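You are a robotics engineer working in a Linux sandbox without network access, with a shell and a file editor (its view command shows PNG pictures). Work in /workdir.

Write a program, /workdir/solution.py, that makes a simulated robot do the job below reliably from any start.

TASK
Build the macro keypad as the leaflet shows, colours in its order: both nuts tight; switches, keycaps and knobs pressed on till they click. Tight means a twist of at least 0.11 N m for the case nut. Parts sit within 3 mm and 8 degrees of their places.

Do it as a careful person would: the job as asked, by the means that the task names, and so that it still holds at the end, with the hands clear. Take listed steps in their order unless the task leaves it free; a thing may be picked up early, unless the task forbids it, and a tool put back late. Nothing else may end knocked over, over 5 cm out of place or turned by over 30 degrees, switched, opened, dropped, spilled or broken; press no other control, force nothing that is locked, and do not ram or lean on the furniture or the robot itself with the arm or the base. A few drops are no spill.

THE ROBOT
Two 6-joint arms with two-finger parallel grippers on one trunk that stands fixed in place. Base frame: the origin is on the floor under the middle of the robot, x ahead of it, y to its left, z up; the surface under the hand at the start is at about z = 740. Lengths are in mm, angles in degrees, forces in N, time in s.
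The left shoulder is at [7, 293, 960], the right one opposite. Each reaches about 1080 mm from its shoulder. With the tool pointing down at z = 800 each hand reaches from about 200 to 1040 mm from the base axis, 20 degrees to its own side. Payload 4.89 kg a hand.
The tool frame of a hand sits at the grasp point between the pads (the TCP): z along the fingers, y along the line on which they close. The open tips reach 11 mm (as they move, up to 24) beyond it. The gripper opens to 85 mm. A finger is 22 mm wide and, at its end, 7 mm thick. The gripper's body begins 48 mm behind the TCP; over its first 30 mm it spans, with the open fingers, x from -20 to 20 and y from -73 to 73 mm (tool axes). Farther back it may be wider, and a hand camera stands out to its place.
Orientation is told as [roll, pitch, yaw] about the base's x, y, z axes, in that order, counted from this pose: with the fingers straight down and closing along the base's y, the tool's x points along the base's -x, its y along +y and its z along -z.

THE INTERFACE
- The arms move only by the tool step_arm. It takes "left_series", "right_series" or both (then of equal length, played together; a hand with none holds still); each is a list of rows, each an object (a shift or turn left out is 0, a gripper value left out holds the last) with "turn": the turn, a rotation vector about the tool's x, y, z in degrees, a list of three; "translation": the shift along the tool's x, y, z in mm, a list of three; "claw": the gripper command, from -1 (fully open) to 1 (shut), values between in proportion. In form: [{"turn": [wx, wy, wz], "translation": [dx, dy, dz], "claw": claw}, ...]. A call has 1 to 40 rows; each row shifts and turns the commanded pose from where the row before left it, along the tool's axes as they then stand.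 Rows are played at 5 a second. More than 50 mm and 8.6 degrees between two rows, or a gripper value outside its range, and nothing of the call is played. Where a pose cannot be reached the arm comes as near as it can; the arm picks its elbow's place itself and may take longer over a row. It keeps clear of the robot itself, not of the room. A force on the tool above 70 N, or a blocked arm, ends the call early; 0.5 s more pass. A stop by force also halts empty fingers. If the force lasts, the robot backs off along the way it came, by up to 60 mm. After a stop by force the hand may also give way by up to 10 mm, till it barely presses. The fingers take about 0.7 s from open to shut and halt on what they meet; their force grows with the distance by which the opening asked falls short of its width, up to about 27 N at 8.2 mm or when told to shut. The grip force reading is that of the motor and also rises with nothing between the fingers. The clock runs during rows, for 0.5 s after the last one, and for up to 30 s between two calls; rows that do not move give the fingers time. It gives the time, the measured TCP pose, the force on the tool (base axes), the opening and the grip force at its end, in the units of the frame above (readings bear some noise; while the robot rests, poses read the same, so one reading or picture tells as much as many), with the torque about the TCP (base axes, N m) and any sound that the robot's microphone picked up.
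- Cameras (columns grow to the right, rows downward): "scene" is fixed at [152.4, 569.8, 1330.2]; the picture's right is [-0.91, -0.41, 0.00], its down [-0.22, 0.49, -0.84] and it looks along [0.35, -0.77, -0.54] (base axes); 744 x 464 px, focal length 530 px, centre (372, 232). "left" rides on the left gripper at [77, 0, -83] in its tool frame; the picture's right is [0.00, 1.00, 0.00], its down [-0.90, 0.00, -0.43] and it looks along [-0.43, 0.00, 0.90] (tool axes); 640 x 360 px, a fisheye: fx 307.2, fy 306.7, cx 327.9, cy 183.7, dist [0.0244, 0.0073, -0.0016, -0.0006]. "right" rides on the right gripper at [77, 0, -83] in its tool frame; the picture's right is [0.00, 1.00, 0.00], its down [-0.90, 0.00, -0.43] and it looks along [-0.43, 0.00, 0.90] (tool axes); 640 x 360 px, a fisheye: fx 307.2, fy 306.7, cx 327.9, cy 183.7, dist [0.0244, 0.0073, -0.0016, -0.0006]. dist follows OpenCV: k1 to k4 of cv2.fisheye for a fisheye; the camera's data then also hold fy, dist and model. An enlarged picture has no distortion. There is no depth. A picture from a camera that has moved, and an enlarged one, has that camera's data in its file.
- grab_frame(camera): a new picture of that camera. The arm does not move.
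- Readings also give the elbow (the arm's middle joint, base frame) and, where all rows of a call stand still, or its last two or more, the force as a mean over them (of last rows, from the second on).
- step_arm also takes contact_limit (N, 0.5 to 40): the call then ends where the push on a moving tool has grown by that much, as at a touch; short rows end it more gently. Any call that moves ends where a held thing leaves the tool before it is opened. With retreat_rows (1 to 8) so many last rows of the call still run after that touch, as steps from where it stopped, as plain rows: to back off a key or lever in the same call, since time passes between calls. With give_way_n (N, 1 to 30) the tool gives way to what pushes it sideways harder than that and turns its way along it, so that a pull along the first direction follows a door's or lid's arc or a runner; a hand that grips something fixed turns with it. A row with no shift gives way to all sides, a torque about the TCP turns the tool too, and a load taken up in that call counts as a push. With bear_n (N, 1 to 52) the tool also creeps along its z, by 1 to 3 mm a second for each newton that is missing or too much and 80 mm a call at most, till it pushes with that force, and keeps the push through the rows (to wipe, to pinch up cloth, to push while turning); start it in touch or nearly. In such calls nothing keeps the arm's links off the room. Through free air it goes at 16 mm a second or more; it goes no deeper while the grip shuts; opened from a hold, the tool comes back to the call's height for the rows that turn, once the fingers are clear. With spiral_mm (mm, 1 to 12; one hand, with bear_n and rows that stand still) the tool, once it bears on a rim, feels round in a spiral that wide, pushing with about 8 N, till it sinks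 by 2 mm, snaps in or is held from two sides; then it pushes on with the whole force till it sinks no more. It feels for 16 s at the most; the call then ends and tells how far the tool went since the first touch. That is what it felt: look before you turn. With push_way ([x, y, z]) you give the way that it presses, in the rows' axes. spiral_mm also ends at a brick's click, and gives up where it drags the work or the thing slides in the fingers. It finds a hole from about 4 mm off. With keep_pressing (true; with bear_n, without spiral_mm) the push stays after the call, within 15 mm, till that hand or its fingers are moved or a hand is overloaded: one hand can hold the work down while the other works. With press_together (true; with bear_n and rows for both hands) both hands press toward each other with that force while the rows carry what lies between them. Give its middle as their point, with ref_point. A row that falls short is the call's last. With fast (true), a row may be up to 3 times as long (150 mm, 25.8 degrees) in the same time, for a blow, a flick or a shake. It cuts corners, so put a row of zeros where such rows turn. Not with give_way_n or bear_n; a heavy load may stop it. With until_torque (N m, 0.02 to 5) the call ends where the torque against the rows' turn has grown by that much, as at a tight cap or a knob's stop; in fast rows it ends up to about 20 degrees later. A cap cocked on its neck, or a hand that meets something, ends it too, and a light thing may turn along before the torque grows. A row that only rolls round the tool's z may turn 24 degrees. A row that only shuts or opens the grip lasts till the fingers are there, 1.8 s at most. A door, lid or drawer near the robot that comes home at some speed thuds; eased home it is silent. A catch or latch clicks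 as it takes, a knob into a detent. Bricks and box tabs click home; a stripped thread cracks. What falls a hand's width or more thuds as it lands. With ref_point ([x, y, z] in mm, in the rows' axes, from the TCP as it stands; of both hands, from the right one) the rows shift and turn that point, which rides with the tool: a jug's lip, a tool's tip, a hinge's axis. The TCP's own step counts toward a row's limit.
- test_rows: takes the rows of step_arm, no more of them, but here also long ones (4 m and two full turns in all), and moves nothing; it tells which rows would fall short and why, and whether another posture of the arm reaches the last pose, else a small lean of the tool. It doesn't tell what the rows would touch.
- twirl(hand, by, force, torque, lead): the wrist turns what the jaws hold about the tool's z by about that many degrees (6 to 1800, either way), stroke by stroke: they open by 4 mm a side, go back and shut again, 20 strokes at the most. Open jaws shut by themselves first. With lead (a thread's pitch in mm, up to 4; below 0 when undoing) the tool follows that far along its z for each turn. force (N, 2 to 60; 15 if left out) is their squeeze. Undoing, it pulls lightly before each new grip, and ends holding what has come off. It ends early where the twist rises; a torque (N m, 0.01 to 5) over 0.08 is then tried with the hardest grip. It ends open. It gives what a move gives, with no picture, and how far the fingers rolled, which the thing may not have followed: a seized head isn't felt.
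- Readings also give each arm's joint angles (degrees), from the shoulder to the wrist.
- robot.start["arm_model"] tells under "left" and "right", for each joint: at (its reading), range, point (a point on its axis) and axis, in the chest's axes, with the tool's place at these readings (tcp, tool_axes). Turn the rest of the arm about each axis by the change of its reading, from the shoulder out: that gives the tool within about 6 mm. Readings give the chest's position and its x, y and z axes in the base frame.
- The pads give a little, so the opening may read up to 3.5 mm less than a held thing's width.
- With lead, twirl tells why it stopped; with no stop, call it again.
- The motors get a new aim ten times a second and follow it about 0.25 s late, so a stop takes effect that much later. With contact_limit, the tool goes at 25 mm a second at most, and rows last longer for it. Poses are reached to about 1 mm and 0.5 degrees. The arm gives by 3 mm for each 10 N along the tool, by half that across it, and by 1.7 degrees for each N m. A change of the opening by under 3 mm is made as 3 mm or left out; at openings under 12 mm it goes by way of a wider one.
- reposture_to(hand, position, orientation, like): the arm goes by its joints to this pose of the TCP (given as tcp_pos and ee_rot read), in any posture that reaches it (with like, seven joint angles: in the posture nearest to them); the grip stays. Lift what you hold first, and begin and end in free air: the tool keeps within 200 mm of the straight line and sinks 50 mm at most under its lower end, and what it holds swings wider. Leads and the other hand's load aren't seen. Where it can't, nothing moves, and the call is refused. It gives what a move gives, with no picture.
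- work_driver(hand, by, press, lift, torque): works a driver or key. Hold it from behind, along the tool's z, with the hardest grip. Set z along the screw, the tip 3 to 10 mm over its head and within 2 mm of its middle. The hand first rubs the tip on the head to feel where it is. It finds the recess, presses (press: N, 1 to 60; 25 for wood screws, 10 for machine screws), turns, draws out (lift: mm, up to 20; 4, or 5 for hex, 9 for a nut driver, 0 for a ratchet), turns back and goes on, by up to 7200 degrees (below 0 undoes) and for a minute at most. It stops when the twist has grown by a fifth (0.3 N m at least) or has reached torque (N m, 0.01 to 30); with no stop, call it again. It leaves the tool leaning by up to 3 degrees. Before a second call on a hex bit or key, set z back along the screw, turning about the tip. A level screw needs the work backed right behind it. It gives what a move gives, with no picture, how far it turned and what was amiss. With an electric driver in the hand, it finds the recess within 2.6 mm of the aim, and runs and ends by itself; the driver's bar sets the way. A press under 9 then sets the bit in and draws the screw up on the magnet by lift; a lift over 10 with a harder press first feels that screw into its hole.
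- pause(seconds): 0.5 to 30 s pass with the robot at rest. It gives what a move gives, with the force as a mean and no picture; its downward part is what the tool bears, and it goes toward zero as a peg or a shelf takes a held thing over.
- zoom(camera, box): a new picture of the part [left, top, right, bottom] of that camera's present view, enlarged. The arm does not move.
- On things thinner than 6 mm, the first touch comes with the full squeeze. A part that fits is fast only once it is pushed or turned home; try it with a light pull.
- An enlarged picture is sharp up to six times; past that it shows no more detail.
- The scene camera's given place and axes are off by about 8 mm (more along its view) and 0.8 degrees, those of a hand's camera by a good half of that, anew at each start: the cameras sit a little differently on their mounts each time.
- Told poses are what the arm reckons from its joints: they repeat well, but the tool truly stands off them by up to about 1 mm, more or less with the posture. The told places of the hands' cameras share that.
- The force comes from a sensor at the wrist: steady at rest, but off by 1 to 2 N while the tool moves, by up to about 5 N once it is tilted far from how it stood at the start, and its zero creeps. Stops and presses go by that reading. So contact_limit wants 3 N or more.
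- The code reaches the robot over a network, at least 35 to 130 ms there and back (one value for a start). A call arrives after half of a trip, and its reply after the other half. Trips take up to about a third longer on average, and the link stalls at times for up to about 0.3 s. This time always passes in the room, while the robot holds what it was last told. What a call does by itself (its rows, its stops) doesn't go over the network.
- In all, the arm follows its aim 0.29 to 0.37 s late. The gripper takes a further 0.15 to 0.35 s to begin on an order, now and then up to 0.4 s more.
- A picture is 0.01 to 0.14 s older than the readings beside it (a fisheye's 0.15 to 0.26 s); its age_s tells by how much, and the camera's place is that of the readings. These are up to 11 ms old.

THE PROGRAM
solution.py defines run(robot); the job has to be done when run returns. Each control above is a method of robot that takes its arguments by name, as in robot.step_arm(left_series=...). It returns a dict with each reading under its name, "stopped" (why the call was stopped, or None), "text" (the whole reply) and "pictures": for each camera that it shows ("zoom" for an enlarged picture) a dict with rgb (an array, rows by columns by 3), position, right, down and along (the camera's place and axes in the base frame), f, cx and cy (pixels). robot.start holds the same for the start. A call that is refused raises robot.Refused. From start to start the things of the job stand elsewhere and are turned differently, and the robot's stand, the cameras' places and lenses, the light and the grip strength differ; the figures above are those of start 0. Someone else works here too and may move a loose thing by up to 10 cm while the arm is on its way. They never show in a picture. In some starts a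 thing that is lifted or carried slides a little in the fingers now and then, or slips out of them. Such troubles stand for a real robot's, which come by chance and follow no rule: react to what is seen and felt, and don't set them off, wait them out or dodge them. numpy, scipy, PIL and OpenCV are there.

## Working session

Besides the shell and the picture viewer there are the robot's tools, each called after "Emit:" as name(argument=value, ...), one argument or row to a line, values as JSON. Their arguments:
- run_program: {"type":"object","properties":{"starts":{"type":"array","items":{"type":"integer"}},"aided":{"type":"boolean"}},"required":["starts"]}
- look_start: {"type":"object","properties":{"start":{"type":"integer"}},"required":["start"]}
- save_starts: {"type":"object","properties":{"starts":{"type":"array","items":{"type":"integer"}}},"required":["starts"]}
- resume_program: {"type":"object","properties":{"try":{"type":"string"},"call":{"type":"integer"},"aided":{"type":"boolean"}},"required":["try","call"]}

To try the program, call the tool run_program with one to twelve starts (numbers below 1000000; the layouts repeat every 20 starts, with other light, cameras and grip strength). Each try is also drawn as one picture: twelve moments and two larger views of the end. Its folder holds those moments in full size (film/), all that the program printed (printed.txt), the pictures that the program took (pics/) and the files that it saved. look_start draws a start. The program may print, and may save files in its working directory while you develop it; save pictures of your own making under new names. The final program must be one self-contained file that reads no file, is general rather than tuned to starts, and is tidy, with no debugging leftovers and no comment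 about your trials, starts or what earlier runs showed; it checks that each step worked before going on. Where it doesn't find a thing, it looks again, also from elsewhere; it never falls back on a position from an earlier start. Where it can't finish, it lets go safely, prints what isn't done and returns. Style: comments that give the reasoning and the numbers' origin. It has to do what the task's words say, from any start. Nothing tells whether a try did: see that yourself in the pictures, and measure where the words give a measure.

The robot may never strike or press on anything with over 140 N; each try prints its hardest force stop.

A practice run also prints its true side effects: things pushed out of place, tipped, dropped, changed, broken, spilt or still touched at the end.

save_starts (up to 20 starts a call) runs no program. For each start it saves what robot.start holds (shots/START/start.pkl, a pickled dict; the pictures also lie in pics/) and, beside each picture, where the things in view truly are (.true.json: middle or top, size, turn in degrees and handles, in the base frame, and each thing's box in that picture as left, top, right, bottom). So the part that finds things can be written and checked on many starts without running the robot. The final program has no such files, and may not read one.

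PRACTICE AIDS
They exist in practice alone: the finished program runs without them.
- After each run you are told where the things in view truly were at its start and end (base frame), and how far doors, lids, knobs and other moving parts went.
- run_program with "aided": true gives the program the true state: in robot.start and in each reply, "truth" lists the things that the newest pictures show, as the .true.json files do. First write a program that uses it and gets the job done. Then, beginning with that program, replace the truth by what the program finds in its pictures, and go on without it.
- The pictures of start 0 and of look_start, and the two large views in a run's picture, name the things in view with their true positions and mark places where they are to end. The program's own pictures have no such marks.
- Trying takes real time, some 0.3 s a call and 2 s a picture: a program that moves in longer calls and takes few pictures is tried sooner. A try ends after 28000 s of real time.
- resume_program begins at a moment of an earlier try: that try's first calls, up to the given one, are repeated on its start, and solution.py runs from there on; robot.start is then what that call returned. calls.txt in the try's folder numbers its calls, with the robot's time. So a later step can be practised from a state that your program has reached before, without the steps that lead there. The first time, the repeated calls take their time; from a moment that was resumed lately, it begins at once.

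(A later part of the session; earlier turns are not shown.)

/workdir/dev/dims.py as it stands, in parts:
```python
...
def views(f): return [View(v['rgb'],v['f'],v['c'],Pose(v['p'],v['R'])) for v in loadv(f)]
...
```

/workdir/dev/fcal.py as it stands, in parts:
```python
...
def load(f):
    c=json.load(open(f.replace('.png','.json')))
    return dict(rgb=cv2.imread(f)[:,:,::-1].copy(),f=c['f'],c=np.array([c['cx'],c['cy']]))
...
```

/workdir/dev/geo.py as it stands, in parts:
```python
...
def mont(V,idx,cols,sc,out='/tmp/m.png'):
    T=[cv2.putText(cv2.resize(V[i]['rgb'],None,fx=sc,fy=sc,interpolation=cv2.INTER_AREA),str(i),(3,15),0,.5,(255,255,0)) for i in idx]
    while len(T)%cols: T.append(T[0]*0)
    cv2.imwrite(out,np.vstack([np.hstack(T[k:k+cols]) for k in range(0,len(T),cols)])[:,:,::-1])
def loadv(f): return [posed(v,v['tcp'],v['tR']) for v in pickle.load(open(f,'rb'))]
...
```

```bash
cd /workdir; cat dev/core.py; cat dev/vis.py
```

```text
import numpy as np, cv2, pickle, time, json
from scipy.spatial.transform import Rotation as Rot
from scipy.optimize import least_squares
DOWN=np.diag([-1.,1.,-1.])
def rpy(r): return Rot.from_euler('xyz',r,degrees=True).as_matrix()@DOWN
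def rotvec(v): return Rot.from_rotvec(v,degrees=True).as_matrix()
CAM_P=np.array([76.8,0,-83.1]); _a=np.radians(25.5)
CAM_R=np.array([[0,1,0],[-np.cos(_a),0,-np.sin(_a)],[-np.sin(_a),0,np.cos(_a)]]).T
def tip(w): return np.sqrt(57.49**2-(w/2-5.7)**2)-33
def claw_for(w): return float(np.interp(w,[0,17.2,30.4,42.4,64.3,85.2],[1,.6,.3,0,-.5,-1]))
LOG=[]
class Arm:
    def __init__(s,robot,side,cal=np.zeros(6)):
        s.r=robot; s.side=side; s.read(robot.start); s.cp=s.p.copy(); s.cR=s.R.copy(); s.cal=np.array(cal,float)
    def read(s,o):
        s.o=o; s.p=np.array(o[s.side+'_tcp_pos'],float); s.R=rpy(o[s.side+'_ee_rot']); s.w=o[s.side+'_width']; s.F=np.array(o[s.side+'_force'])
    def rows(s,p,R=None,claw=None,step=45,turn=8,n=1):
        p=np.array(p,float); R=s.cR if R is None else R
        rv=Rot.from_matrix(s.cR.T@R).as_rotvec(degrees=True)
        n=int(max(n,np.ceil(np.linalg.norm(p-s.cp)/step),np.ceil(np.linalg.norm(rv)/turn)))
        out=[];Rc=s.cR
        for i in range(n):
            row={'translation':(Rc.T@(p-s.cp)/n).tolist(),'turn':(rv/n).tolist()}
            if claw is not None: row['claw']=claw
            out.append(row); Rc=Rc@rotvec(rv/n)
        s.cp=p; s.cR=R
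        return out
    def play(s,rows,**kw):
        o=s.r.step_arm(**{s.side+'_series':rows},**kw); s.read(o)
        e=s.err()
        if o['stopped'] or 'bear_n' in kw or np.linalg.norm(e[:3])>2.5 or np.linalg.norm(e[3:])>1: s.cp=s.p.copy(); s.cR=s.R.copy(); s.last=e
        elif np.linalg.norm(s.F)<3: s.cp=s.cp+.4*e[:3]; s.cR=rotvec(.4*e[3:])@s.cR
        return o
    def go(s,p,R=None,claw=None,step=45,turn=8,wait=1,**kw):
        return s.play(s.rows(p,R,claw,step,turn)+[{}]*wait,**kw)
    def err(s): return np.r_[s.p-s.cp,Rot.from_matrix(s.R@s.cR.T).as_rotvec(degrees=True)].round(2)
    def cam(s): return s.p+s.R@(CAM_P+CAM_R@s.cal[:3]), s.R@CAM_R@rotvec(s.cal[3:])
    def look(s,P,size,name=None):
        p,R=s.cam(); v=R.T@(np.array(P,float)-p)
        r=np.hypot(v[0],v[1])+1e-9; th=np.arctan2(r,v[2]); td=th*(1+.0244*th**2+.0073*th**4)
        uv=np.array([327.9,183.7])+307*td*v[:2]/r; h=min(300,307*size/np.linalg.norm(v)/2)
        uv=np.clip(uv,[h,5],[640-h,355])
        c=s.r.zoom(camera=s.side,box=[float(b) for b in (uv[0]-h,uv[1]-4,uv[0]+h,uv[1]+4)])['pictures']['zoom']
        U,_,Vt=np.linalg.svd(np.array([c['right'],c['down'],c['along']]).T); Rt=U@Vt
        v=dict(name=name,rgb=c['rgb'],f=c['f'],c=np.array([c['cx'],c['cy']]),p=np.array(c['position'])+Rt@s.cal[:3],R=Rt@rotvec(s.cal[3:]),
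               told_p=np.array(c['position']),told_R=Rt,tcp=s.p,tR=s.R,cp=s.cp.copy(),cR=s.cR.copy(),w=s.w,side=s.side,cal=s.cal)
        LOG.append(v); return v
    def cam_to(s,P,dist,R,claw=None,off=0):
        "put the camera so that P lies on its axis (off degrees toward the fingers)"
        d=R@CAM_R@np.array([0,np.sin(np.radians(off)),np.cos(np.radians(off))])
        return s.hop(np.array(P,float)-d*dist-R@(CAM_P+CAM_R@s.cal[:3]),R,claw)
    def hop(s,p,R=None,claw=None,z=850):
        p=np.array(p,float); rows=[]
        if s.cp[2]<z: rows+=s.rows([s.cp[0],s.cp[1],z])
        rows+=s.rows([p[0],p[1],max(z,p[2])],R,claw)
        s.play(rows+[{}])
        if p[2]<z: s.go(p,step=30)
    def grip(s,w): return s.play([{'claw':claw_for(w)}])
    def say(s,t=''):
        o=s.o; snd=[l for l in o['text'].split('\n') if 'sound' in l.lower() or 'heard' in l.lower()]
        print(t,o['time_s'],s.p,np.round(o[s.side+'_ee_rot'],1),'F',s.F,'T',o[s.side+'_wrist_torque'],'w',s.w,o[s.side+'_grasp_force'],o['stopped'] or '',*snd)
def both(L,Rr,a,b,wait=1):
    n=max(len(a),len(b))+wait
    o=L.r.step_arm(left_series=a+[{}]*(n-len(a)),right_series=b+[{}]*(n-len(b))); L.read(o); Rr.read(o); return o
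def save(): pickle.dump(LOG,open('views.pkl','wb'))
GAUGE=np.array([0,-.15,-.7,-.12,0,0])

CAL3=dict(left=np.array([-6.59,-0.43,-6.98,0.29,0.21,0.09])+GAUGE,right=np.array([0.47,3.97,-6.14,0.05,0.03,0.32])+GAUGE)
def arms(robot,c=CAL3): return Arm(robot,'left',c['left']),Arm(robot,'right',c['right'])
import numpy as np, cv2
from scipy.spatial import ConvexHull
from scipy.spatial.transform import Rotation as Rot
def rotvec(v): return Rot.from_rotvec(v,degrees=True).as_matrix()
def unit(v): return v/(np.linalg.norm(v,axis=-1,keepdims=True)+1e-12)
class Pose:
    def __init__(s,p=(0,0,0),R=np.eye(3)): s.p=np.array(p,float); s.R=np.array(R,float)
    def __call__(s,P): return np.asarray(P,float)@s.R.T+s.p
    def __mul__(s,o): return Pose(s(o.p),s.R@o.R)
    def inv(s): return Pose(-s.R.T@s.p,s.R.T)
    def __repr__(s): return f'{s.p.round(2)} {Rot.from_matrix(s.R).as_euler("zyx",degrees=True).round(1)}'
class View:
    def __init__(s,rgb,f,c,cam):
        s.rgb,s.f,s.c,s.cam=rgb,f,np.array(c)-.5,cam; s._t={}
    def project(s,P): q=(P-s.cam.p)@s.cam.R; return s.c+s.f*q[...,:2]/np.maximum(q[...,2:],1)
    def scale(s,P): return s.f/max(1,(P-s.cam.p)@s.cam.R[:,2])
    def tone(s,blur):
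        blur=round(max(blur,1.)*2)/2
        if blur not in s._t: s._t[blur]=cv2.GaussianBlur(np.sqrt(s.rgb.astype(np.float32)+4),(0,0),blur)
        return s._t[blur]
def sample(im,uv): return cv2.remap(im,uv[...,0].astype(np.float32),uv[...,1].astype(np.float32),cv2.INTER_LINEAR,borderMode=cv2.BORDER_REPLICATE)
def slab(a,b,r,z,at=(0,0),n=4):
    t=np.radians(np.concatenate([90*k+np.linspace(0,90,n) for k in range(4)])); k=np.repeat(np.arange(4),n)
    return np.c_[at[0]+(a-r)*np.array([1,-1,-1,1])[k]+r*np.cos(t),at[1]+(b-r)*np.array([1,1,-1,-1])[k]+r*np.sin(t),np.full(4*n,z)]
def disc(r,z,at=(0,0),n=24):
    t=np.arange(n)*2*np.pi/n; return np.c_[at[0]+r*np.cos(t),at[1]+r*np.sin(t),np.full(n,z)]
def along(loop,step):
    d=np.roll(loop,-1,0)-loop; l=np.linalg.norm(d,axis=1); s=np.r_[0,np.cumsum(l)]; n=max(8,int(s[-1]/step))
    at=(np.arange(n)+.5)*s[-1]/n; k=np.searchsorted(s,at)-1
    return loop[k]+d[k]*((at-s[k])/l[k])[:,None],unit(d[k])
def planes(V): return np.unique(ConvexHull(V).equations.round(4),axis=0)
def hidden(P,eye,pl,depth=.4):
    d=eye-P; a=P@pl[:,:3].T+pl[:,3]+.15; b=unit(d)@pl[:,:3].T; t=-a/np.where(np.abs(b)<1e-9,1e-9,b)
    return np.where(b>=0,t,1e9).min(1)-np.maximum(np.where(b<0,t,-1e9).max(1),0)>depth
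class Shape:
    def __init__(s,solids,marks=(),step=1.):
        s.solids=[np.vstack(v) for v in solids]; s.planes=[planes(v) for v in s.solids]; s.step=step
        s.marks=[along(m,step) for m in marks]; s.points=np.vstack(s.solids)
    def edges(s,pose,view):
        E=[]; eye=pose.inv()(view.cam.p)
        for V in s.solids:
            E.append(along(V[cv2.convexHull(view.project(pose(V)).astype(np.float32),returnPoints=False)[:,0]],s.step))
        E+=s.marks; P=np.vstack([e[0] for e in E]); D=np.vstack([e[1] for e in E])
        ok=~np.any([hidden(P,eye,pl) for pl in s.planes],0)
        return pose(P[ok]),D[ok]@pose.R.T
def normals(view,P,D):
    u=view.project(P); t=unit(view.project(P+.1*D)-u); return u,np.c_[t[:,1],-t[:,0]]
def snap(view,P,D,reach):
    u,n=normals(view,P,D); px=view.scale(P.mean(0)); r=max(2.,reach*px); h=max(.5,r/12); k=np.arange(-r-h,r+1.5*h,h)
    pr=sample(view.tone(max(.1*px,r/8)),u[:,None]+n[:,None]*k[:,None]); d=np.linalg.norm(pr[:,2:]-pr[:,:-2],axis=2)/(2*h); k=k[1:-1]
    peak=(d[:,1:-1]>=d[:,:-2])&(d[:,1:-1]>d[:,2:]); sc=peak*np.sqrt(d[:,1:-1])*np.exp(-.5*(k[1:-1]/r)**2*2)
    i=np.argmax(sc,1)+1; j=np.arange(len(i)); a,b,c=d[j,i-1],d[j,i],d[j,i+1]
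    off=k[i]+h*np.clip((a-c)/(2*(a-2*b+c)-1e-9),-.5,.5)
    seen=(u>3).all(1)&(u<np.array(view.rgb.shape[1::-1])-4).all(1)
    return off/px,n,b*px*(sc.max(1)>0),seen
def refine(shape,pose,views,free=(1,1,1,1,1,1),reaches=(2,1.2,.7,.5)):
    prior=np.diag(1/(np.array(free)*[30,30,30,1,1,1]+1e-5)**2)
    for reach in reaches:
        J=[];r=[];w=[]
        for v in views:
            P,D=shape.edges(pose,v); off,n,g,seen=snap(v,P,D,reach)
            q=(P-v.cam.p)@v.cam.R; m=np.c_[n,-(n*q[:,:2]).sum(1)/q[:,2]]@v.cam.R.T*(v.f/q[:,2:])/v.scale(P.mean(0))
            J.append(np.c_[m,np.cross(P-pose.p,m)][seen]); r.append(off[seen]); w.append((g/(g+.5))[seen])
        J=np.vstack(J);r=np.concatenate(r);w=np.concatenate(w); x=np.zeros(6)
        for _ in range(5):
            e=r-J@x; W=w/(1+(e/(reach/3))**2); x=np.linalg.solve(J.T@(W[:,None]*J)+prior,J.T@(W*r))
        pose=Pose(pose.p+x[:3],Rot.from_rotvec(x[3:]).as_matrix()@pose.R)
    e=r-J@x
    return pose,float(np.mean(w*np.exp(-.5*(e/.25)**2)))
def draw(shape,pose,v,im=None):
    im=v.rgb.copy() if im is None else im
    for u in v.project(shape.edges(pose,v)[0]): cv2.circle(im,tuple(np.round(u).astype(int)),1 if v.f<900 else 2,(0,255,255),-1)
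    return im
```

```bash
cd /workdir; cat dev/models.py; cat dev/exp.py; cat dev/mk.sh; cat dev/sv.py; cat dev/geo.py
```

```text
def block(a,b,z0,z1,f=.6,r=None,at=(0,0)):
    r=f if r is None else r
    return [slab(a-f,b-f,max(r-f,.1),z0,at),slab(a,b,r,z0+f,at),slab(a,b,r,z1-f,at),slab(a-f,b-f,max(r-f,.1),z1,at)]
def rod(r,z0,z1,at=(0,0),f=0): return [disc(r,z0,at),disc(r,z1-f,at),disc(r-f,z1,at)]
STUDS=[(8,108),(8,-108)]; SHAFTS=[(0,-46),(0,-77)]; KEYS=[(0,80-19.05*k) for k in range(6)]
CAP=Shape([[slab(9,9,1.4,0),slab(9,9,1.6,6),slab(7,7,1.7,12)]])
NUT=Shape([rod(6.8,0,6),[disc(8.5,5.8),disc(8.9,6.5),disc(8.9,15.2),disc(8.2,16)]],[disc(3.35,16),disc(3.35,0)])
KNOB=Shape([[disc(9.7,0),disc(9.85,14.2),disc(7.5,16.4),disc(4.5,18.2),disc(1,19)]])
SWITCH=Shape([block(6.6,6.6,0,8.2,.5),block(7.7,7.7,8,9.2,.3),block(7,7,9,14.3,.5,.8),rod(2,14.3,18)],[slab(3.55,3.55,.1,14.4)],.8)
WEIGHT=Shape([block(15,28,0,10,.6)],step=1.5); BATTERY=Shape([block(16,23,0,10,.8)],step=1.5)
BOARD=Shape([block(22,120,0,1.6,.1,1.5)]+[rod(r,1.6,z,at,f) for at in SHAFTS for r,z,f in((6,8.6,.5),(3,20.6,.8))],[disc(3.3,1.6,at) for at in STUDS],1.5)
PLATE=Shape([block(22,120,0,8,.5,1.5)],[disc(3.3,8,at) for at in STUDS]+[disc(7.1,8,at) for at in SHAFTS]+[slab(7.05,7.05,.1,8,at) for at in KEYS],1.5)
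CASE=Shape([block(31.3,129.3,0,20.3,1.8,5)],[slab(22.6,120.6,.1,20.3)]+[disc(2.05,33.2,at) for at in STUDS],2.)
np.set_printoptions(suppress=True,precision=2,linewidth=160)
LEVEL=(1,1,0,0,0,1); FREE=(1,1,1,1,1,1)
def tool(a): return Pose(a.p,a.R)
def shot(a,P,size,name=''):
    v=a.look(P,size,name); p,R=a.cam(); return View(v['rgb'],v['f'],v['c'],Pose(p,R))
NS=[0]
def see(a,shape,pose,size,free=LEVEL,at=[(0,0,8)],tag='',reaches=(2,1.2,.7,.5)):
    V=[shot(a,pose(q),size,tag) for q in at]; new,q=refine(shape,pose,V,free,reaches)
    for v in V: cv2.imwrite(f'fit{NS[0]:02d}_{tag}.png',draw(shape,new,v)[:,:,::-1]); NS[0]+=1
    print('see',tag,new,round(q,2),'moved',new.p-pose.p); return new
def Rz(d): return rotvec([0,0,d])
def yaw_of(R): return np.degrees(np.arctan2(R[1,0],R[0,0]))
def pick(a,shape,pose,size,width,z_tip,turn=0,off=(0,0),clear=4,tag='',hold=0,at=[(0,0,8)]):
    G=Pose([off[0],off[1],z_tip+tip(width)],Rz(turn)@DOWN)
    T=pose*G; a.hop(T.p+[0,0,42],T.R,claw_for(width+2*clear)); pose=see(a,shape,pose,size,tag=tag,at=at)
    T=pose*G; a.go(T.p+[0,0,18],T.R); a.go(T.p,contact_limit=5); a.say('down'); a.grip(hold); a.say('grip')
    held=tool(a).inv()*pose; a.go(a.cp+[0,0,45],step=20); a.say('up'); return held
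def inhand(a,shape,held,size,free=FREE,at=[(0,0,8)],tag='hand'):
    new=tool(a).inv()*see(a,shape,tool(a)*held,size,free,at,tag); print('  held',new,'was',held); return new
def extra(o): return [l for l in o['text'].split('\n') if not l.startswith(('left','right','chest','time'))]
cd /workdir; cat dev/core.py dev/vis.py dev/models.py dev/exp.py $1 > solution.py
import sys,json,glob,pickle; sys.path.insert(0,'dev')
from vis import *
G,X=pickle.load(open('data/fcal.pkl','rb')); GAUGE=np.array([0,-.15,-.7,-.12,0,0])
CASES=[(560,-100),(560,0),(560,-100),(710,-50),(610,50),(610,50),(560,-50),(660,50),(610,0),(660,-150),(660,0),(710,0),(710,-50),(560,0),(610,-100),(560,0),(710,-150),(560,-150),(710,-100),(560,50)]
def svload(s,n):
    c=json.load(open(f'data/sv{s}/{n:02d}.json')); h=[0,1,0,0,1,1,0,0,1,1,0,1,0,1,0,1][n]; x=X[2*s+h]+GAUGE
    U,_,Vt=np.linalg.svd(np.array([c['right'],c['down'],c['along']]).T); R=U@Vt
    return cv2.imread(f'data/sv{s}/{n:02d}.png')[:,:,::-1].copy(),c['f'],(c['cx'],c['cy']),np.array(c['position'])+R@x[:3],R@rotvec(x[3:])
def truth(s):
    T={}
    for f in glob.glob(f'shots/{s}/pics/*.true.json'):
        d=json.load(open(f)); d=d if isinstance(d,list) else d.get('things',d)
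        for t in d: T[(t['name'],tuple(t['centre']))]=t
    return list(T.values())
import sys; sys.path.insert(0,'dev')
from core import *
np.set_printoptions(suppress=True,precision=2,linewidth=150)
def proj(v,P): q=(P-v['p'])@v['R']; return v['c']-.5+v['f']*q[...,:2]/q[...,2:]
def hit(v,uv,z):
    d=np.concatenate([(np.asarray(uv,float)+.5-v['c'])/v['f'],np.ones(np.shape(uv)[:-1]+(1,))],-1)@v['R'].T
    return v['p']+d*((z-v['p'][2])/d[...,2:])
def posed(v,p,R): return dict(v,p=p+R@(CAM_P+CAM_R@v['cal'][:3]),R=R@CAM_R@rotvec(v['cal'][3:]))
def mont(V,idx,cols,sc,out='/tmp/m.png'):
    T=[cv2.putText(cv2.resize(V[i]['rgb'],None,fx=sc,fy=sc,interpolation=cv2.INTER_AREA),str(i),(3,15),0,.5,(255,255,0)) for i in idx]
    while len(T)%cols: T.append(T[0]*0)
    cv2.imwrite(out,np.vstack([np.hstack(T[k:k+cols]) for k in range(0,len(T),cols)])[:,:,::-1])
def loadv(f): return [posed(v,v['tcp'],v['tR']) for v in pickle.load(open(f,'rb'))]
def tri(obs):
    A=np.zeros((3,3));b=np.zeros(3)
    for v,uv in obs:
        d=v['R']@np.r_[(np.array(uv)+.5-v['c'])/v['f'],1]; d/=np.linalg.norm(d); M=np.eye(3)-np.outer(d,d); A+=M;b+=M@v['p']
    return np.linalg.solve(A,b)
def samp(im,uv): return cv2.remap(im,uv[...,0].astype(np.float32),uv[...,1].astype(np.float32),cv2.INTER_LINEAR,borderMode=cv2.BORDER_REPLICATE)
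def find(v,A,D,r,pol=None):
    if 'g' not in v: v['g']=cv2.GaussianBlur(np.sqrt(v['rgb'].astype(np.float32)),(0,0),1.)
    u=proj(v,A); t=proj(v,A+.1*D)-u; n=np.stack([t[:,1],-t[:,0]],1); n/=np.linalg.norm(n,axis=1)[:,None]
    k=np.arange(-r-1,r+1.01,.5); P=samp(v['g'],u[:,None]+n[:,None]*k[None,:,None]); d=np.linalg.norm(P[:,2:]-P[:,:-2],axis=2); k=k[1:-1]
    i=np.clip(np.argmax(d,1),1,d.shape[1]-2); j=np.arange(len(i)); a,b,c=d[j,i-1],d[j,i],d[j,i+1]
    off=k[i]+.5*np.clip((a-c)/(2*(a-2*b+c)-1e-9),-1,1); ok=(b>.12)&(b>=a)&(b>=c)&(u>5).all(1)&(u<634).all(1)
    return u+n*off[:,None],n,ok
def seg(a,b,n=12):
    a=np.array(a,float);b=np.array(b,float); t=np.linspace(.1,.9,n)[:,None]; return a+t*(b-a),np.tile((b-a)/np.linalg.norm(b-a),(n,1))
def circ(c,r,n=16):
    t=np.arange(n)*2*np.pi/n; return np.array(c)+r*np.stack([np.cos(t),np.sin(t),0*t],1),np.stack([-np.sin(t),np.cos(t),0*t],1)
def rect(cx,cy,a,b,z,n=(30,10),eye=None,inner=True):
    out=[]
    for (p,q,nn,k) in (((a,-b),(a,b),(1,0),0),((-a,-b),(-a,b),(-1,0),0),((-a,b),(a,b),(0,1),1),((-a,-b),(a,-b),(0,-1),1)):
        A,D=seg([cx+p[0],cy+p[1],z],[cx+q[0],cy+q[1],z],n[k]); vis=np.ones(len(A),bool)
        if eye is not None: e=eye-A; vis=(e[:,:2]@np.array(nn))*(-1 if inner else 1)>.15*e[:,2]
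        out.append((A,D,vis))
    return out
def gfit(V,model,g,free,rs=(8,4,2.5,2.5),per=.3):
    "model(g,eye)->[(A,D[,vis])] in the part frame; g has x,y,yaw; each view may shift a little"
    def world(g,v):
        R=rotvec([0,0,g['yaw']]); c=np.array([g['x'],g['y'],0]); M=model(g,R.T@(v['p']-c))
        return np.vstack([m[0] for m in M])@R.T+c,np.vstack([m[1] for m in M])@R.T,np.concatenate([m[2] if len(m)>2 else np.ones(len(m[0]),bool) for m in M])
    g=dict(g); sh=np.zeros((len(V),3))
    for r in rs:
        E=[]
        for v,s in zip(V,sh):
            A,D,vis=world(g,v); e,n,ok=find(v,A+s,D,r); E.append((e,n,ok&vis))
        def res(q):
            gg=dict(g,**dict(zip(free,q))); S=q[len(free):].reshape(-1,3)
            return np.concatenate([(((proj(v,world(gg,v)[0]+s)-e)*n).sum(1))[ok] for v,s,(e,n,ok) in zip(V,S,E)]+[S.ravel()/per*.5])
        s=least_squares(res,np.r_[[g[k] for k in free],sh.ravel()],loss='cauchy',f_scale=r/5); g.update(zip(free,s.x)); sh=s.x[len(free):].reshape(-1,3)
    print({k:round(float(g[k]),2) for k in free},'med',np.median(np.abs(s.fun)).round(2),'shift',sh.std(0))
    W=[]
    for v,s in zip(V,sh):
        A,D,vis=world(g,v); im=v['rgb'].copy()
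        for u in proj(v,A[vis]+s): cv2.circle(im,tuple(np.round(u).astype(int)),1,(255,0,0),-1)
        W.append(dict(rgb=im))
    return g,W
```

```bash
cd /workdir; cat dev/fcal.py; echo ------; cat dev/fcal2.py; echo -----; cat dev/mont.py; ls start0/pics; cat shots/0/pics/000_scene.true.json | head -c 1500
```

```text
import numpy as np, cv2, json, sys
from scipy.spatial.transform import Rotation as Rot
from scipy.optimize import least_squares
from scipy.ndimage import map_coordinates
CAM_P=np.array([76.8,0,-83.1]); a=np.radians(25.5)
CAM_R=np.array([[0,1,0],[-np.cos(a),0,-np.sin(a)],[-np.sin(a),0,np.cos(a)]]).T
def load(f):
    c=json.load(open(f.replace('.png','.json')))
    return dict(rgb=cv2.imread(f)[:,:,::-1].copy(),f=c['f'],c=np.array([c['cx'],c['cy']]))
def mount(x): return CAM_P+CAM_R@x[:3], CAM_R@Rot.from_rotvec(x[3:6],degrees=True).as_matrix()
def proj(v,x,P):
    p,R=mount(x); q=(P-p)@R; return v['c']-0.5+v['f']*q[...,:2]/q[...,2:]
def tip(w): return np.sqrt(57.49**2-(w/2-5.7)**2)-33
G0=dict(dy=0,dz=0,xf=-11,t=7.5,L=37.5,xp=-14,zp=-48.5,yp=17,dz2=0)
def segs(w,g):
    S=[];T=tip(w)+g['dz']
    for s in (1,-1):
        y=s*(w/2+g['dy'])
        # (a, b, outward)
        S.append(([11,y+s*1.5,T],[11,y+s*5.5,T],[0,0,1],4))
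        S.append(([11,y+s*g['t'],T-1.5],[11,y+s*g['t'],T-5],[0,s,0],3))
        if w>30:
            S.append(([8,y,T+g['dz2']],[-7,y,T+g['dz2']],[0,-s,0],6))
            S.append(([g['xf'],y,T-5],[g['xf'],y,T-34],[0,-s,0],14))
            S.append(([g['xf'],y+s*.8,T-g['L']],[g['xf'],y+s*2.2,T-g['L']],[0,0,-1],2))
    if w>30:
      for s in (1,-1):
        S.append(([g['xp'],s*8.5,g['zp']],[g['xp'],s*(14 if w>60 else 12),g['zp']],[0,0,1],6))
        if w>60: S.append(([g['xp']+.4,s*g['yp'],g['zp']],[g['xp']+2,s*g['yp'],g['zp']],[0,s,0],2))
    A=[];D=[];O=[];K=[]
    for k,(a,b,o,n) in enumerate(S):
        a=np.array(a,float);b=np.array(b,float)
        for t in np.linspace(0,1,n): A.append(a+(b-a)*t);D.append((b-a)/np.linalg.norm(b-a));O.append(o);K.append(k)
    return np.array(A),np.array(D),np.array(O,float),np.array(K)
def draw(v,x,w,g,sc=3):
    A,D,O,K=segs(w,g); im=(255*(v['rgb']/255.)**.6).astype(np.uint8); im=cv2.resize(im,None,fx=sc,fy=sc,interpolation=cv2.INTER_CUBIC)
    for u in proj(v,x,A): cv2.circle(im,tuple(np.round((u+.5)*sc-.5).astype(int)),2,(255,0,0),-1)
    return im
if __name__=='__main__':
    x=np.array([-6.58,-0.34,-7.95,0.15,0.16,-0.08])
    a=draw(load('data/sv3/10.png'),x,85.1,G0,2)[400:1020];b=draw(load('data/sv3/12.png'),x,42.3,G0,2)[360:1020]
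    cv2.imwrite('/tmp/m.png',np.vstack([a,b])[:,:,::-1])
------
import sys; sys.path.insert(0,'dev')
from fcal import *
import fcal, pickle, time
G=dict(dy=0.03,dz=-3.17,xn=11,xf=-11,t=6.5,L=37.0,xp=9.9,zp=-47.9,yp=15.45,dz2=0.35,vs=0.269,v0=7.9)
def segs(w,g):
    S=[];T=tip(w)
    for s in (1,-1):
        y=s*(w/2+g['dy'])
        S.append(([11,y+s*1.5,T+g['dz']],[11,y+s*5.5,T+g['dz']],[0,0,1],5))
        S.append(([11,y+s*g['t'],T-4],[11,y+s*g['t'],T-7],[0,s,0],3))
        if w>30:
            S.append(([6,y,T+g['dz2']],[-6,y,T+g['dz2']],[0,-s,0],6))
            S.append(([g['xf'],y,T-6],[g['xf'],y,T-34],[0,-s,0],14))
            S.append(([g['xf'],y+s*.8,T-g['L']],[g['xf'],y+s*2.2,T-g['L']],[0,0,-1],3))
            S.append(([g['xp'],s*9,g['zp']],[g['xp'],s*(14.5 if w>60 else 11.5),g['zp']],[0,0,1],6))
            S.append(([g['xp'],s*2,g['zp']-g['vs']*(g['v0']-2)],[g['xp'],s*6.5,g['zp']-g['vs']*(g['v0']-6.5)],[0,0,1],6))
            if w>60: S.append(([g['xp'],s*g['yp'],g['zp']-.6],[g['xp'],s*g['yp'],g['zp']-2],[0,s,0],3))
    A=[];D=[];O=[];K=[]
    for k,(a,b,o,n) in enumerate(S):
        a=np.array(a,float);b=np.array(b,float)
        for t in np.linspace(0,1,n): A.append(a+(b-a)*t);D.append((b-a)/np.linalg.norm(b-a));O.append(o);K.append(k%(len(S)//2))
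    return np.array(A),np.array(D),np.array(O,float),np.array(K)
fcal.segs=segs
def normals(v,x,A,D,O):
    u=proj(v,x,A); t=proj(v,x,A+D*.1)-u; n=np.stack([t[:,1],-t[:,0]],1); n/=np.linalg.norm(n,axis=1)[:,None]
    n*=np.sign(((proj(v,x,A+O*.1)-u)*n).sum(1))[:,None]
    return u,n
def samp(im,uv): return cv2.remap(im,uv[...,0].astype(np.float32).reshape(len(uv),-1),uv[...,1].astype(np.float32).reshape(len(uv),-1),cv2.INTER_LINEAR,borderMode=cv2.BORDER_REPLICATE)
def coarse(V,g):
    r=np.arange(-13,13.1,1.); X=np.stack(np.meshgrid(r,r,r),-1).reshape(-1,3); sc=0
    for v in V:
        A,D,O,K=segs(v['w'],g); u,n=normals(v,np.zeros(6),A,D,O)
        im=cv2.GaussianBlur(np.log(v['rgb'].mean(2).astype(np.float32)+10),(0,0),2)
        q=((A-CAM_P)@CAM_R)[None]-X[:,None]; uv=v['c']-.5+v['f']*q[...,:2]/q[...,2:]
        sc=sc+np.clip(samp(im,uv+3*n)-samp(im,uv-3*n),-.5,.5).sum(1)
    return np.r_[X[np.argmax(sc)],0,0,0]
def edges(v,x,g,r):
    A,D,O,K=segs(v['w'],g); u,n=normals(v,x,A,D,O); k=np.arange(-r-1,r+1.01,.5)
    P=samp(v['g'],u[:,None]+n[:,None]*k[None,:,None]); d=P[:,2:]-P[:,:-2]; k=k[1:-1]
    i=np.clip(np.argmax(d,1),1,d.shape[1]-2); j=np.arange(len(i)); a,b,c=d[j,i-1],d[j,i],d[j,i+1]
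    off=k[i]+.5*np.clip((a-c)/(2*(a-2*b+c)-1e-9),-1,1)
    ok=(b>3)&(b>=a)&(b>=c)&(u>3).all(1)&(u<636).all(1)
    return u+n*off[:,None],n,ok
def resid(V,E,x,g):
    return np.concatenate([((proj(v,x,segs(v['w'],g)[0])-e)*n).sum(1)*ok for v,(e,n,ok) in zip(V,E)])
def fit(V,g,x=None):
    if x is None: x=coarse(V,g)
    for r in (7,4,2.5):
        E=[edges(v,x,g,r) for v in V]; AA=[segs(v['w'],g)[0] for v in V]
        s=least_squares(lambda x:np.r_[np.concatenate([((proj(v,x,A)-e)*n).sum(1)*ok for v,A,(e,n,ok) in zip(V,AA,E)]),x[3:]*.3],x,loss='cauchy',f_scale=r/8); x=s.x
    return x,E,s.fun[:-3]
if __name__=='__main__':
    DD=[]
    for s in range(20):
        W=np.loadtxt(f'data/sv{s}/w.txt')
        for h in (0,1):
            V=[]
            for k in range(2):
                v=load(f'data/sv{s}/{10+2*k+h}.png'); v['w']=W[k,h]; v['g']=cv2.GaussianBlur(v['rgb'].mean(2).astype(np.float32),(0,0),1); V.append(v)
            DD.append(V)
    X=[None]*40; names=['dy','dz','t','L','xp','zp','yp','dz2','vs','v0']
    for it in range(4):
        F=[fit(V,G,x) for V,x in zip(DD,X)]; X=[f[0] for f in F]
        # Gauss-Newton on the shared geometry, mounts eliminated
        H=np.zeros((len(names),)*2); b=np.zeros(len(names))
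        for V,(x,E,_) in zip(DD,F):
            r0=resid(V,E,x,G); w=1/(1+(r0/.4)**2)
            Jx=np.stack([(resid(V,E,x+np.eye(6)[i]*.01,G)-r0)/.01 for i in range(6)],1)
            Jg=np.stack([(resid(V,E,x,dict(G,**{n:G[n]+.01}))-r0)/.01 for n in names],1)
            Hx=Jx.T@(w[:,None]*Jx)+np.diag([0,0,0,1,1,1])*.5; Hxg=Jx.T@(w[:,None]*Jg); gx=Jx.T@(w*r0)+.5*np.r_[0,0,0,x[3:]]
            H+=Jg.T@(w[:,None]*Jg)-Hxg.T@np.linalg.solve(Hx,Hxg); b+=Jg.T@(w*r0)-Hxg.T@np.linalg.solve(Hx,gx)
        d=-np.linalg.solve(H+np.eye(len(names))*.5,b)
        for n,q in zip(names,d): G[n]=round(float(G[n]+q),3)
        print(G,np.median([np.median(np.abs(f[2][f[2]!=0])) for f in F]).round(3))
    X=np.array(X); np.set_printoptions(suppress=True,precision=2,linewidth=150)
    print('mean',X.mean(0),'std',X.std(0)); print(X[[0,1,6,7]])
    print([round(float(np.mean((np.abs(f[2])<.7)&(f[2]!=0))),2) for f in F])
    pickle.dump((G,X),open('data/fcal.pkl','wb'))
    for k in range(2):
        K=segs(DD[0][k]['w'],G)[3]; n0=0 if k==0 else len(segs(DD[0][0]['w'],G)[3]); R=np.array([f[2][n0:n0+len(K)] for f in F]); R[R==0]=np.nan
        print([ (round(float(np.nanmedian(R[:,K==j])),2),round(float(np.nanmedian(np.abs(R[:,K==j]-np.nanmedian(R[:,K==j])))),2)) for j in range(K.max()+1)])
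-----
import sys
from PIL import Image, ImageDraw
out=sys.argv[1]; cols=int(sys.argv[2]); sc=float(sys.argv[3]); fs=sys.argv[4:]
ims=[]
for f in fs:
    rot=f.endswith('@'); f=f.rstrip('@')
    im=Image.open(f).convert('RGB')
    if rot: im=im.rotate(180)
    im=im.resize((int(im.width*sc),int(im.height*sc)),Image.LANCZOS)
    ImageDraw.Draw(im).text((2,2),f.split('/')[-1],fill=(255,255,0))
    ims.append(im)
w=max(i.width for i in ims);h=max(i.height for i in ims)
W=Image.new('RGB',(w*cols,h*((len(ims)+cols-1)//cols)))
for k,i in enumerate(ims): W.paste(i,(w*(k%cols),h*(k//cols)))
W.save(out)
000_left.json
000_left.png
000_right.json
000_right.png
000_scene.json
000_scene.png
{"time_s": 0.0, "things": [{"name": "brass weight", "centre": [665.0, 50.0, 753.0], "size": [56.0, 30.0, 10.0], "yaw": -179.0, "tilt": 0, "foot_top_z": [748.0, 758.0], "box": [207, 285, 245, 308]}, {"name": "battery pack", "centre": [626.0, 184.0, 753.0], "size": [46.0, 32.0, 10.0], "yaw": 60.0, "tilt": 0, "foot_top_z": [748.0, 758.0], "box": [171, 342, 210, 373]}, {"name": "circuit board", "centre": [643.0, -76.0, 769.0], "size": [240.0, 44.0, 21.0], "yaw": 83.0, "tilt": 0, "foot_top_z": [758.0, 779.0], "box": [222, 224, 326, 297]}, {"name": "switch plate", "centre": [715.0, -122.0, 752.0], "size": [240.0, 44.0, 8.0], "yaw": -83.0, "tilt": 0, "foot_top_z": [748.0, 756.0], "box": [218, 207, 296, 277]}, {"name": "case nut", "centre": [668.0, -278.0, 756.0], "size": [18.0, 17.0, 16.0], "yaw": 48.0, "tilt": 0, "foot_top_z": [748.0, 764.0], "box": [315, 201, 324, 210]}, {"name": "case nut", "centre": [663.0, -326.0, 756.0], "size": [18.0, 17.0, 16.0], "yaw": 76.0, "tilt": 0, "foot_top_z": [748.0, 764.0], "box": [328, 191, 337, 201]}, {"name": "keypad switch", "centre": [360.0, -16.0, 749.0], "size": [16.0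, 16.0, 18.0], "yaw": 30.0, "tilt": 0, "foot_top_z": [740.0, 758.0], "box": [404, 319, 415, 331]}, {"name": "keypad switch", "centre": [536.0, 211.0, 757.0], "size": [16.0, 16.0, 18.0], "yaw": -81.0, "tilt": 0, "foot_top_z": [748.0, 766.0], "box": [221, 381, 236, 397]}, {"name": "keypad switch", "centre": [362.0, 59.0, 749.0], "size": [16.0, 16.0, 18.0], "yaw": 17.0, "tilt": 0, "
```

View /workdir/start0/pics/000_scene.png

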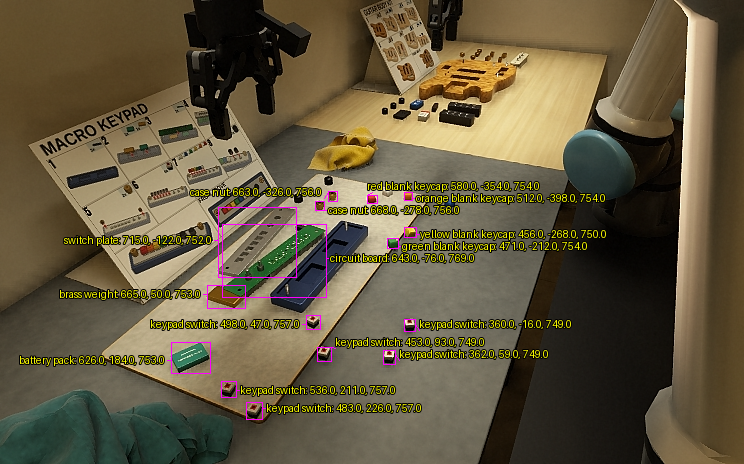

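```bash
cd /workdir; cat solution.py | sed -n '/^def run/,$p'; python3 -c "
import pickle
s=pickle.load(open('shots/0/start.pkl','rb'))
print(s.keys()); print(s['arm_model']['left'])
"
```

```text
def run(robot):
    L,R=arms(robot); R.grip(85); R.go([600,-230,930],Rz(90)@rpy([0,-55,0]))
    for w,yaw in ((0,-90),(24,-90),(62,-90),(24,0)): L.go([600,30,850],rpy([0,0,yaw]),claw_for(w),wait=5); R.look([600,30,915],290,'prof'); LOG[-1].update(Lp=L.p,LR=L.R,Lw=L.w)
    save()
dict_keys(['stopped', 'text', 'time_s', 'left_tcp_pos', 'left_ee_rot', 'left_force', 'left_wrist_torque', 'left_width', 'left_grasp_force', 'left_joint angles', 'left_elbow', 'right_tcp_pos', 'right_ee_rot', 'right_force', 'right_wrist_torque', 'right_width', 'right_grasp_force', 'right_joint angles', 'right_elbow', 'chest position', 'chest axes', 'pictures', 'arm_model'])
{'at': [22.68, 14.18, 0.0, 81.65, 95.88, 89.97, 22.7], 'range': [[-170.0, 170.0], [-95.0, 112.0], [0.0, 0.0], [2.0, 164.0], [-66.0, 273.0], [-170.0, 170.0], [-175.0, 175.0]], 'point': [[60.0, 420.0, 0.0], [6.8, 292.7, 0.0], [6.8, 292.7, 0.0], [153.3, 373.4, 412.1], [513.2, 223.0, 372.2], [464.2, 105.9, 372.2], [556.5, 67.2, 272.3]], 'axis': [[0.0, 0.0, -1.0], [0.3856, 0.9227, 0.0], [0.0, 0.0, 0.0], [0.3856, 0.9227, 0.0], [-0.3856, -0.9227, 0.0], [0.9227, -0.3856, 0.0009], [-0.0006, 0.0009, 1.0]], 'slides': [False, False, False, False, False, False, False], 'tcp': [556.6, 67.1, 130.3], 'tool_axes': [[-1.0, -0.0004, -0.0006], [-0.0004, 1.0, -0.0009], [0.0006, -0.0009, -1.0]]}
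```

```bash
cd /workdir; python3 dev/mont.py /tmp/m.png 3 0.75 data/sv9/00.png data/sv9/02.png data/sv9/03.png data/sv9/01.png data/sv9/08.png data/sv9/09.png
```

```text
(no output)
```

View /tmp/m.png

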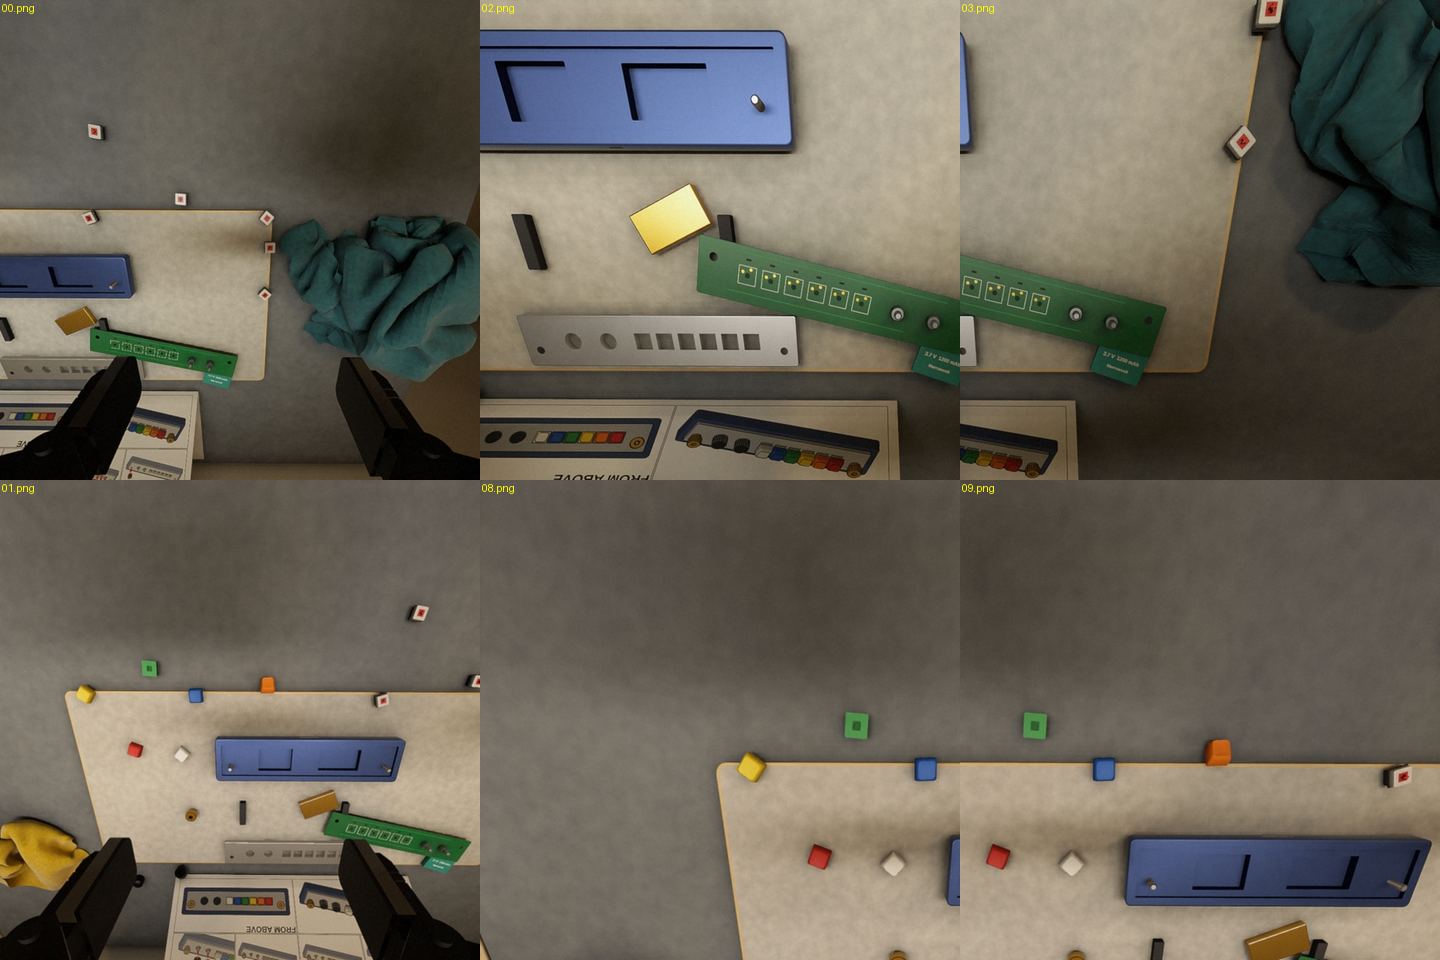

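```bash
cd /workdir; cat dev/dims.py; ls runs/009_start3 runs/016_start3; python3 -c "
import sys; sys.path.insert(0,'dev')
from geo import *
V=loadv('runs/016_start3/views.pkl')
print([(i,v['name'],v['side'][0],round(v['f']),v['tcp'].round().tolist()) for i,v in enumerate(V)])
mont(V,list(range(min(len(V),12))),4,.55)
"
```

```text
import sys; sys.path.insert(0,'dev')
from geo import loadv,mont,tri
from vis import *
from scipy.optimize import minimize
def views(f): return [View(v['rgb'],v['f'],v['c'],Pose(v['p'],v['R'])) for v in loadv(f)]
V=views('runs/012_start3/views.pkl'); U=views('runs/011_start3/views.pkl')
def dims(make,g,pose,Vs,fixed=()):
    K=[k for k in g if k not in fixed]
    for rnd,step in enumerate((.5,.3,.15,.08)):
        pose,q=refine(make(g),pose,Vs,(1,1,0,0,0,1),(2,1.2,.7) if rnd==0 else (.7,.5))
        def cost(g):
            c=0;S=make(g)
            for v in Vs:
                off,n,gr,seen=snap(v,*S.edges(pose,v),max(.6,step*2.5)); c+=np.mean(gr/(gr+.5)*np.exp(-.5*(off/max(.15,step))**2))
            return c
        for rep in range(3):
          for k in K: g=max((dict(g,**{k:g[k]+d*step}) for d in (0,-1,1)),key=cost)
    print({k:round(x,2) for k,x in g.items()},pose,round(q,2)); return [dict(rgb=draw(make(g),pose,v)) for v in Vs]

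runs/009_start3:
calls.txt
film
film.png
pics
printed.txt
solution.py
w.txt

runs/016_start3:
calls.txt
film
film.png
fit00_sw.png
fit01_hand.png
fit02_plate.png
fit03_swin.png
fit04_sw.png
fit05_hand.png
fit06_plate.png
fit07_swin.png
fit08_sw.png
fit09_hand.png
fit10_plate.png
fit11_swin.png
fit12_sw.png
fit13_hand.png
fit14_plate.png
fit15_swin.png
pics
printed.txt
solution.py
views.pkl
[(0, 'sw', 'l', 2388, [681.0, 117.0, 825.0]), (1, 'hand', 'l', 1987, [681.0, 117.0, 827.0]), (2, 'plate', 'l', 875, [708.0, -62.0, 834.0]), (3, 'swin', 'l', 2274, [708.0, -62.0, 823.0]), (4, 'sw', 'l', 2388, [715.0, 117.0, 824.0]), (5, 'hand', 'l', 1987, [716.0, 117.0, 828.0]), (6, 'plate', 'l', 880, [708.0, -43.0, 835.0]), (7, 'swin', 'l', 2274, [708.0, -44.0, 823.0]), (8, 'sw', 'l', 2388, [625.0, 176.0, 825.0]), (9, 'hand', 'l', 1973, [625.0, 175.0, 827.0]), (10, 'plate', 'l', 874, [708.0, -24.0, 834.0]), (11, 'swin', 'l', 2388, [708.0, -25.0, 834.0]), (12, 'sw', 'l', 2388, [625.0, 244.0, 824.0]), (13, 'hand', 'l', 1970, [625.0, 244.0, 828.0]), (14, 'plate', 'l', 868, [707.0, -5.0, 833.0]), (15, 'swin', 'l', 2388, [708.0, -5.0, 834.0])]
```

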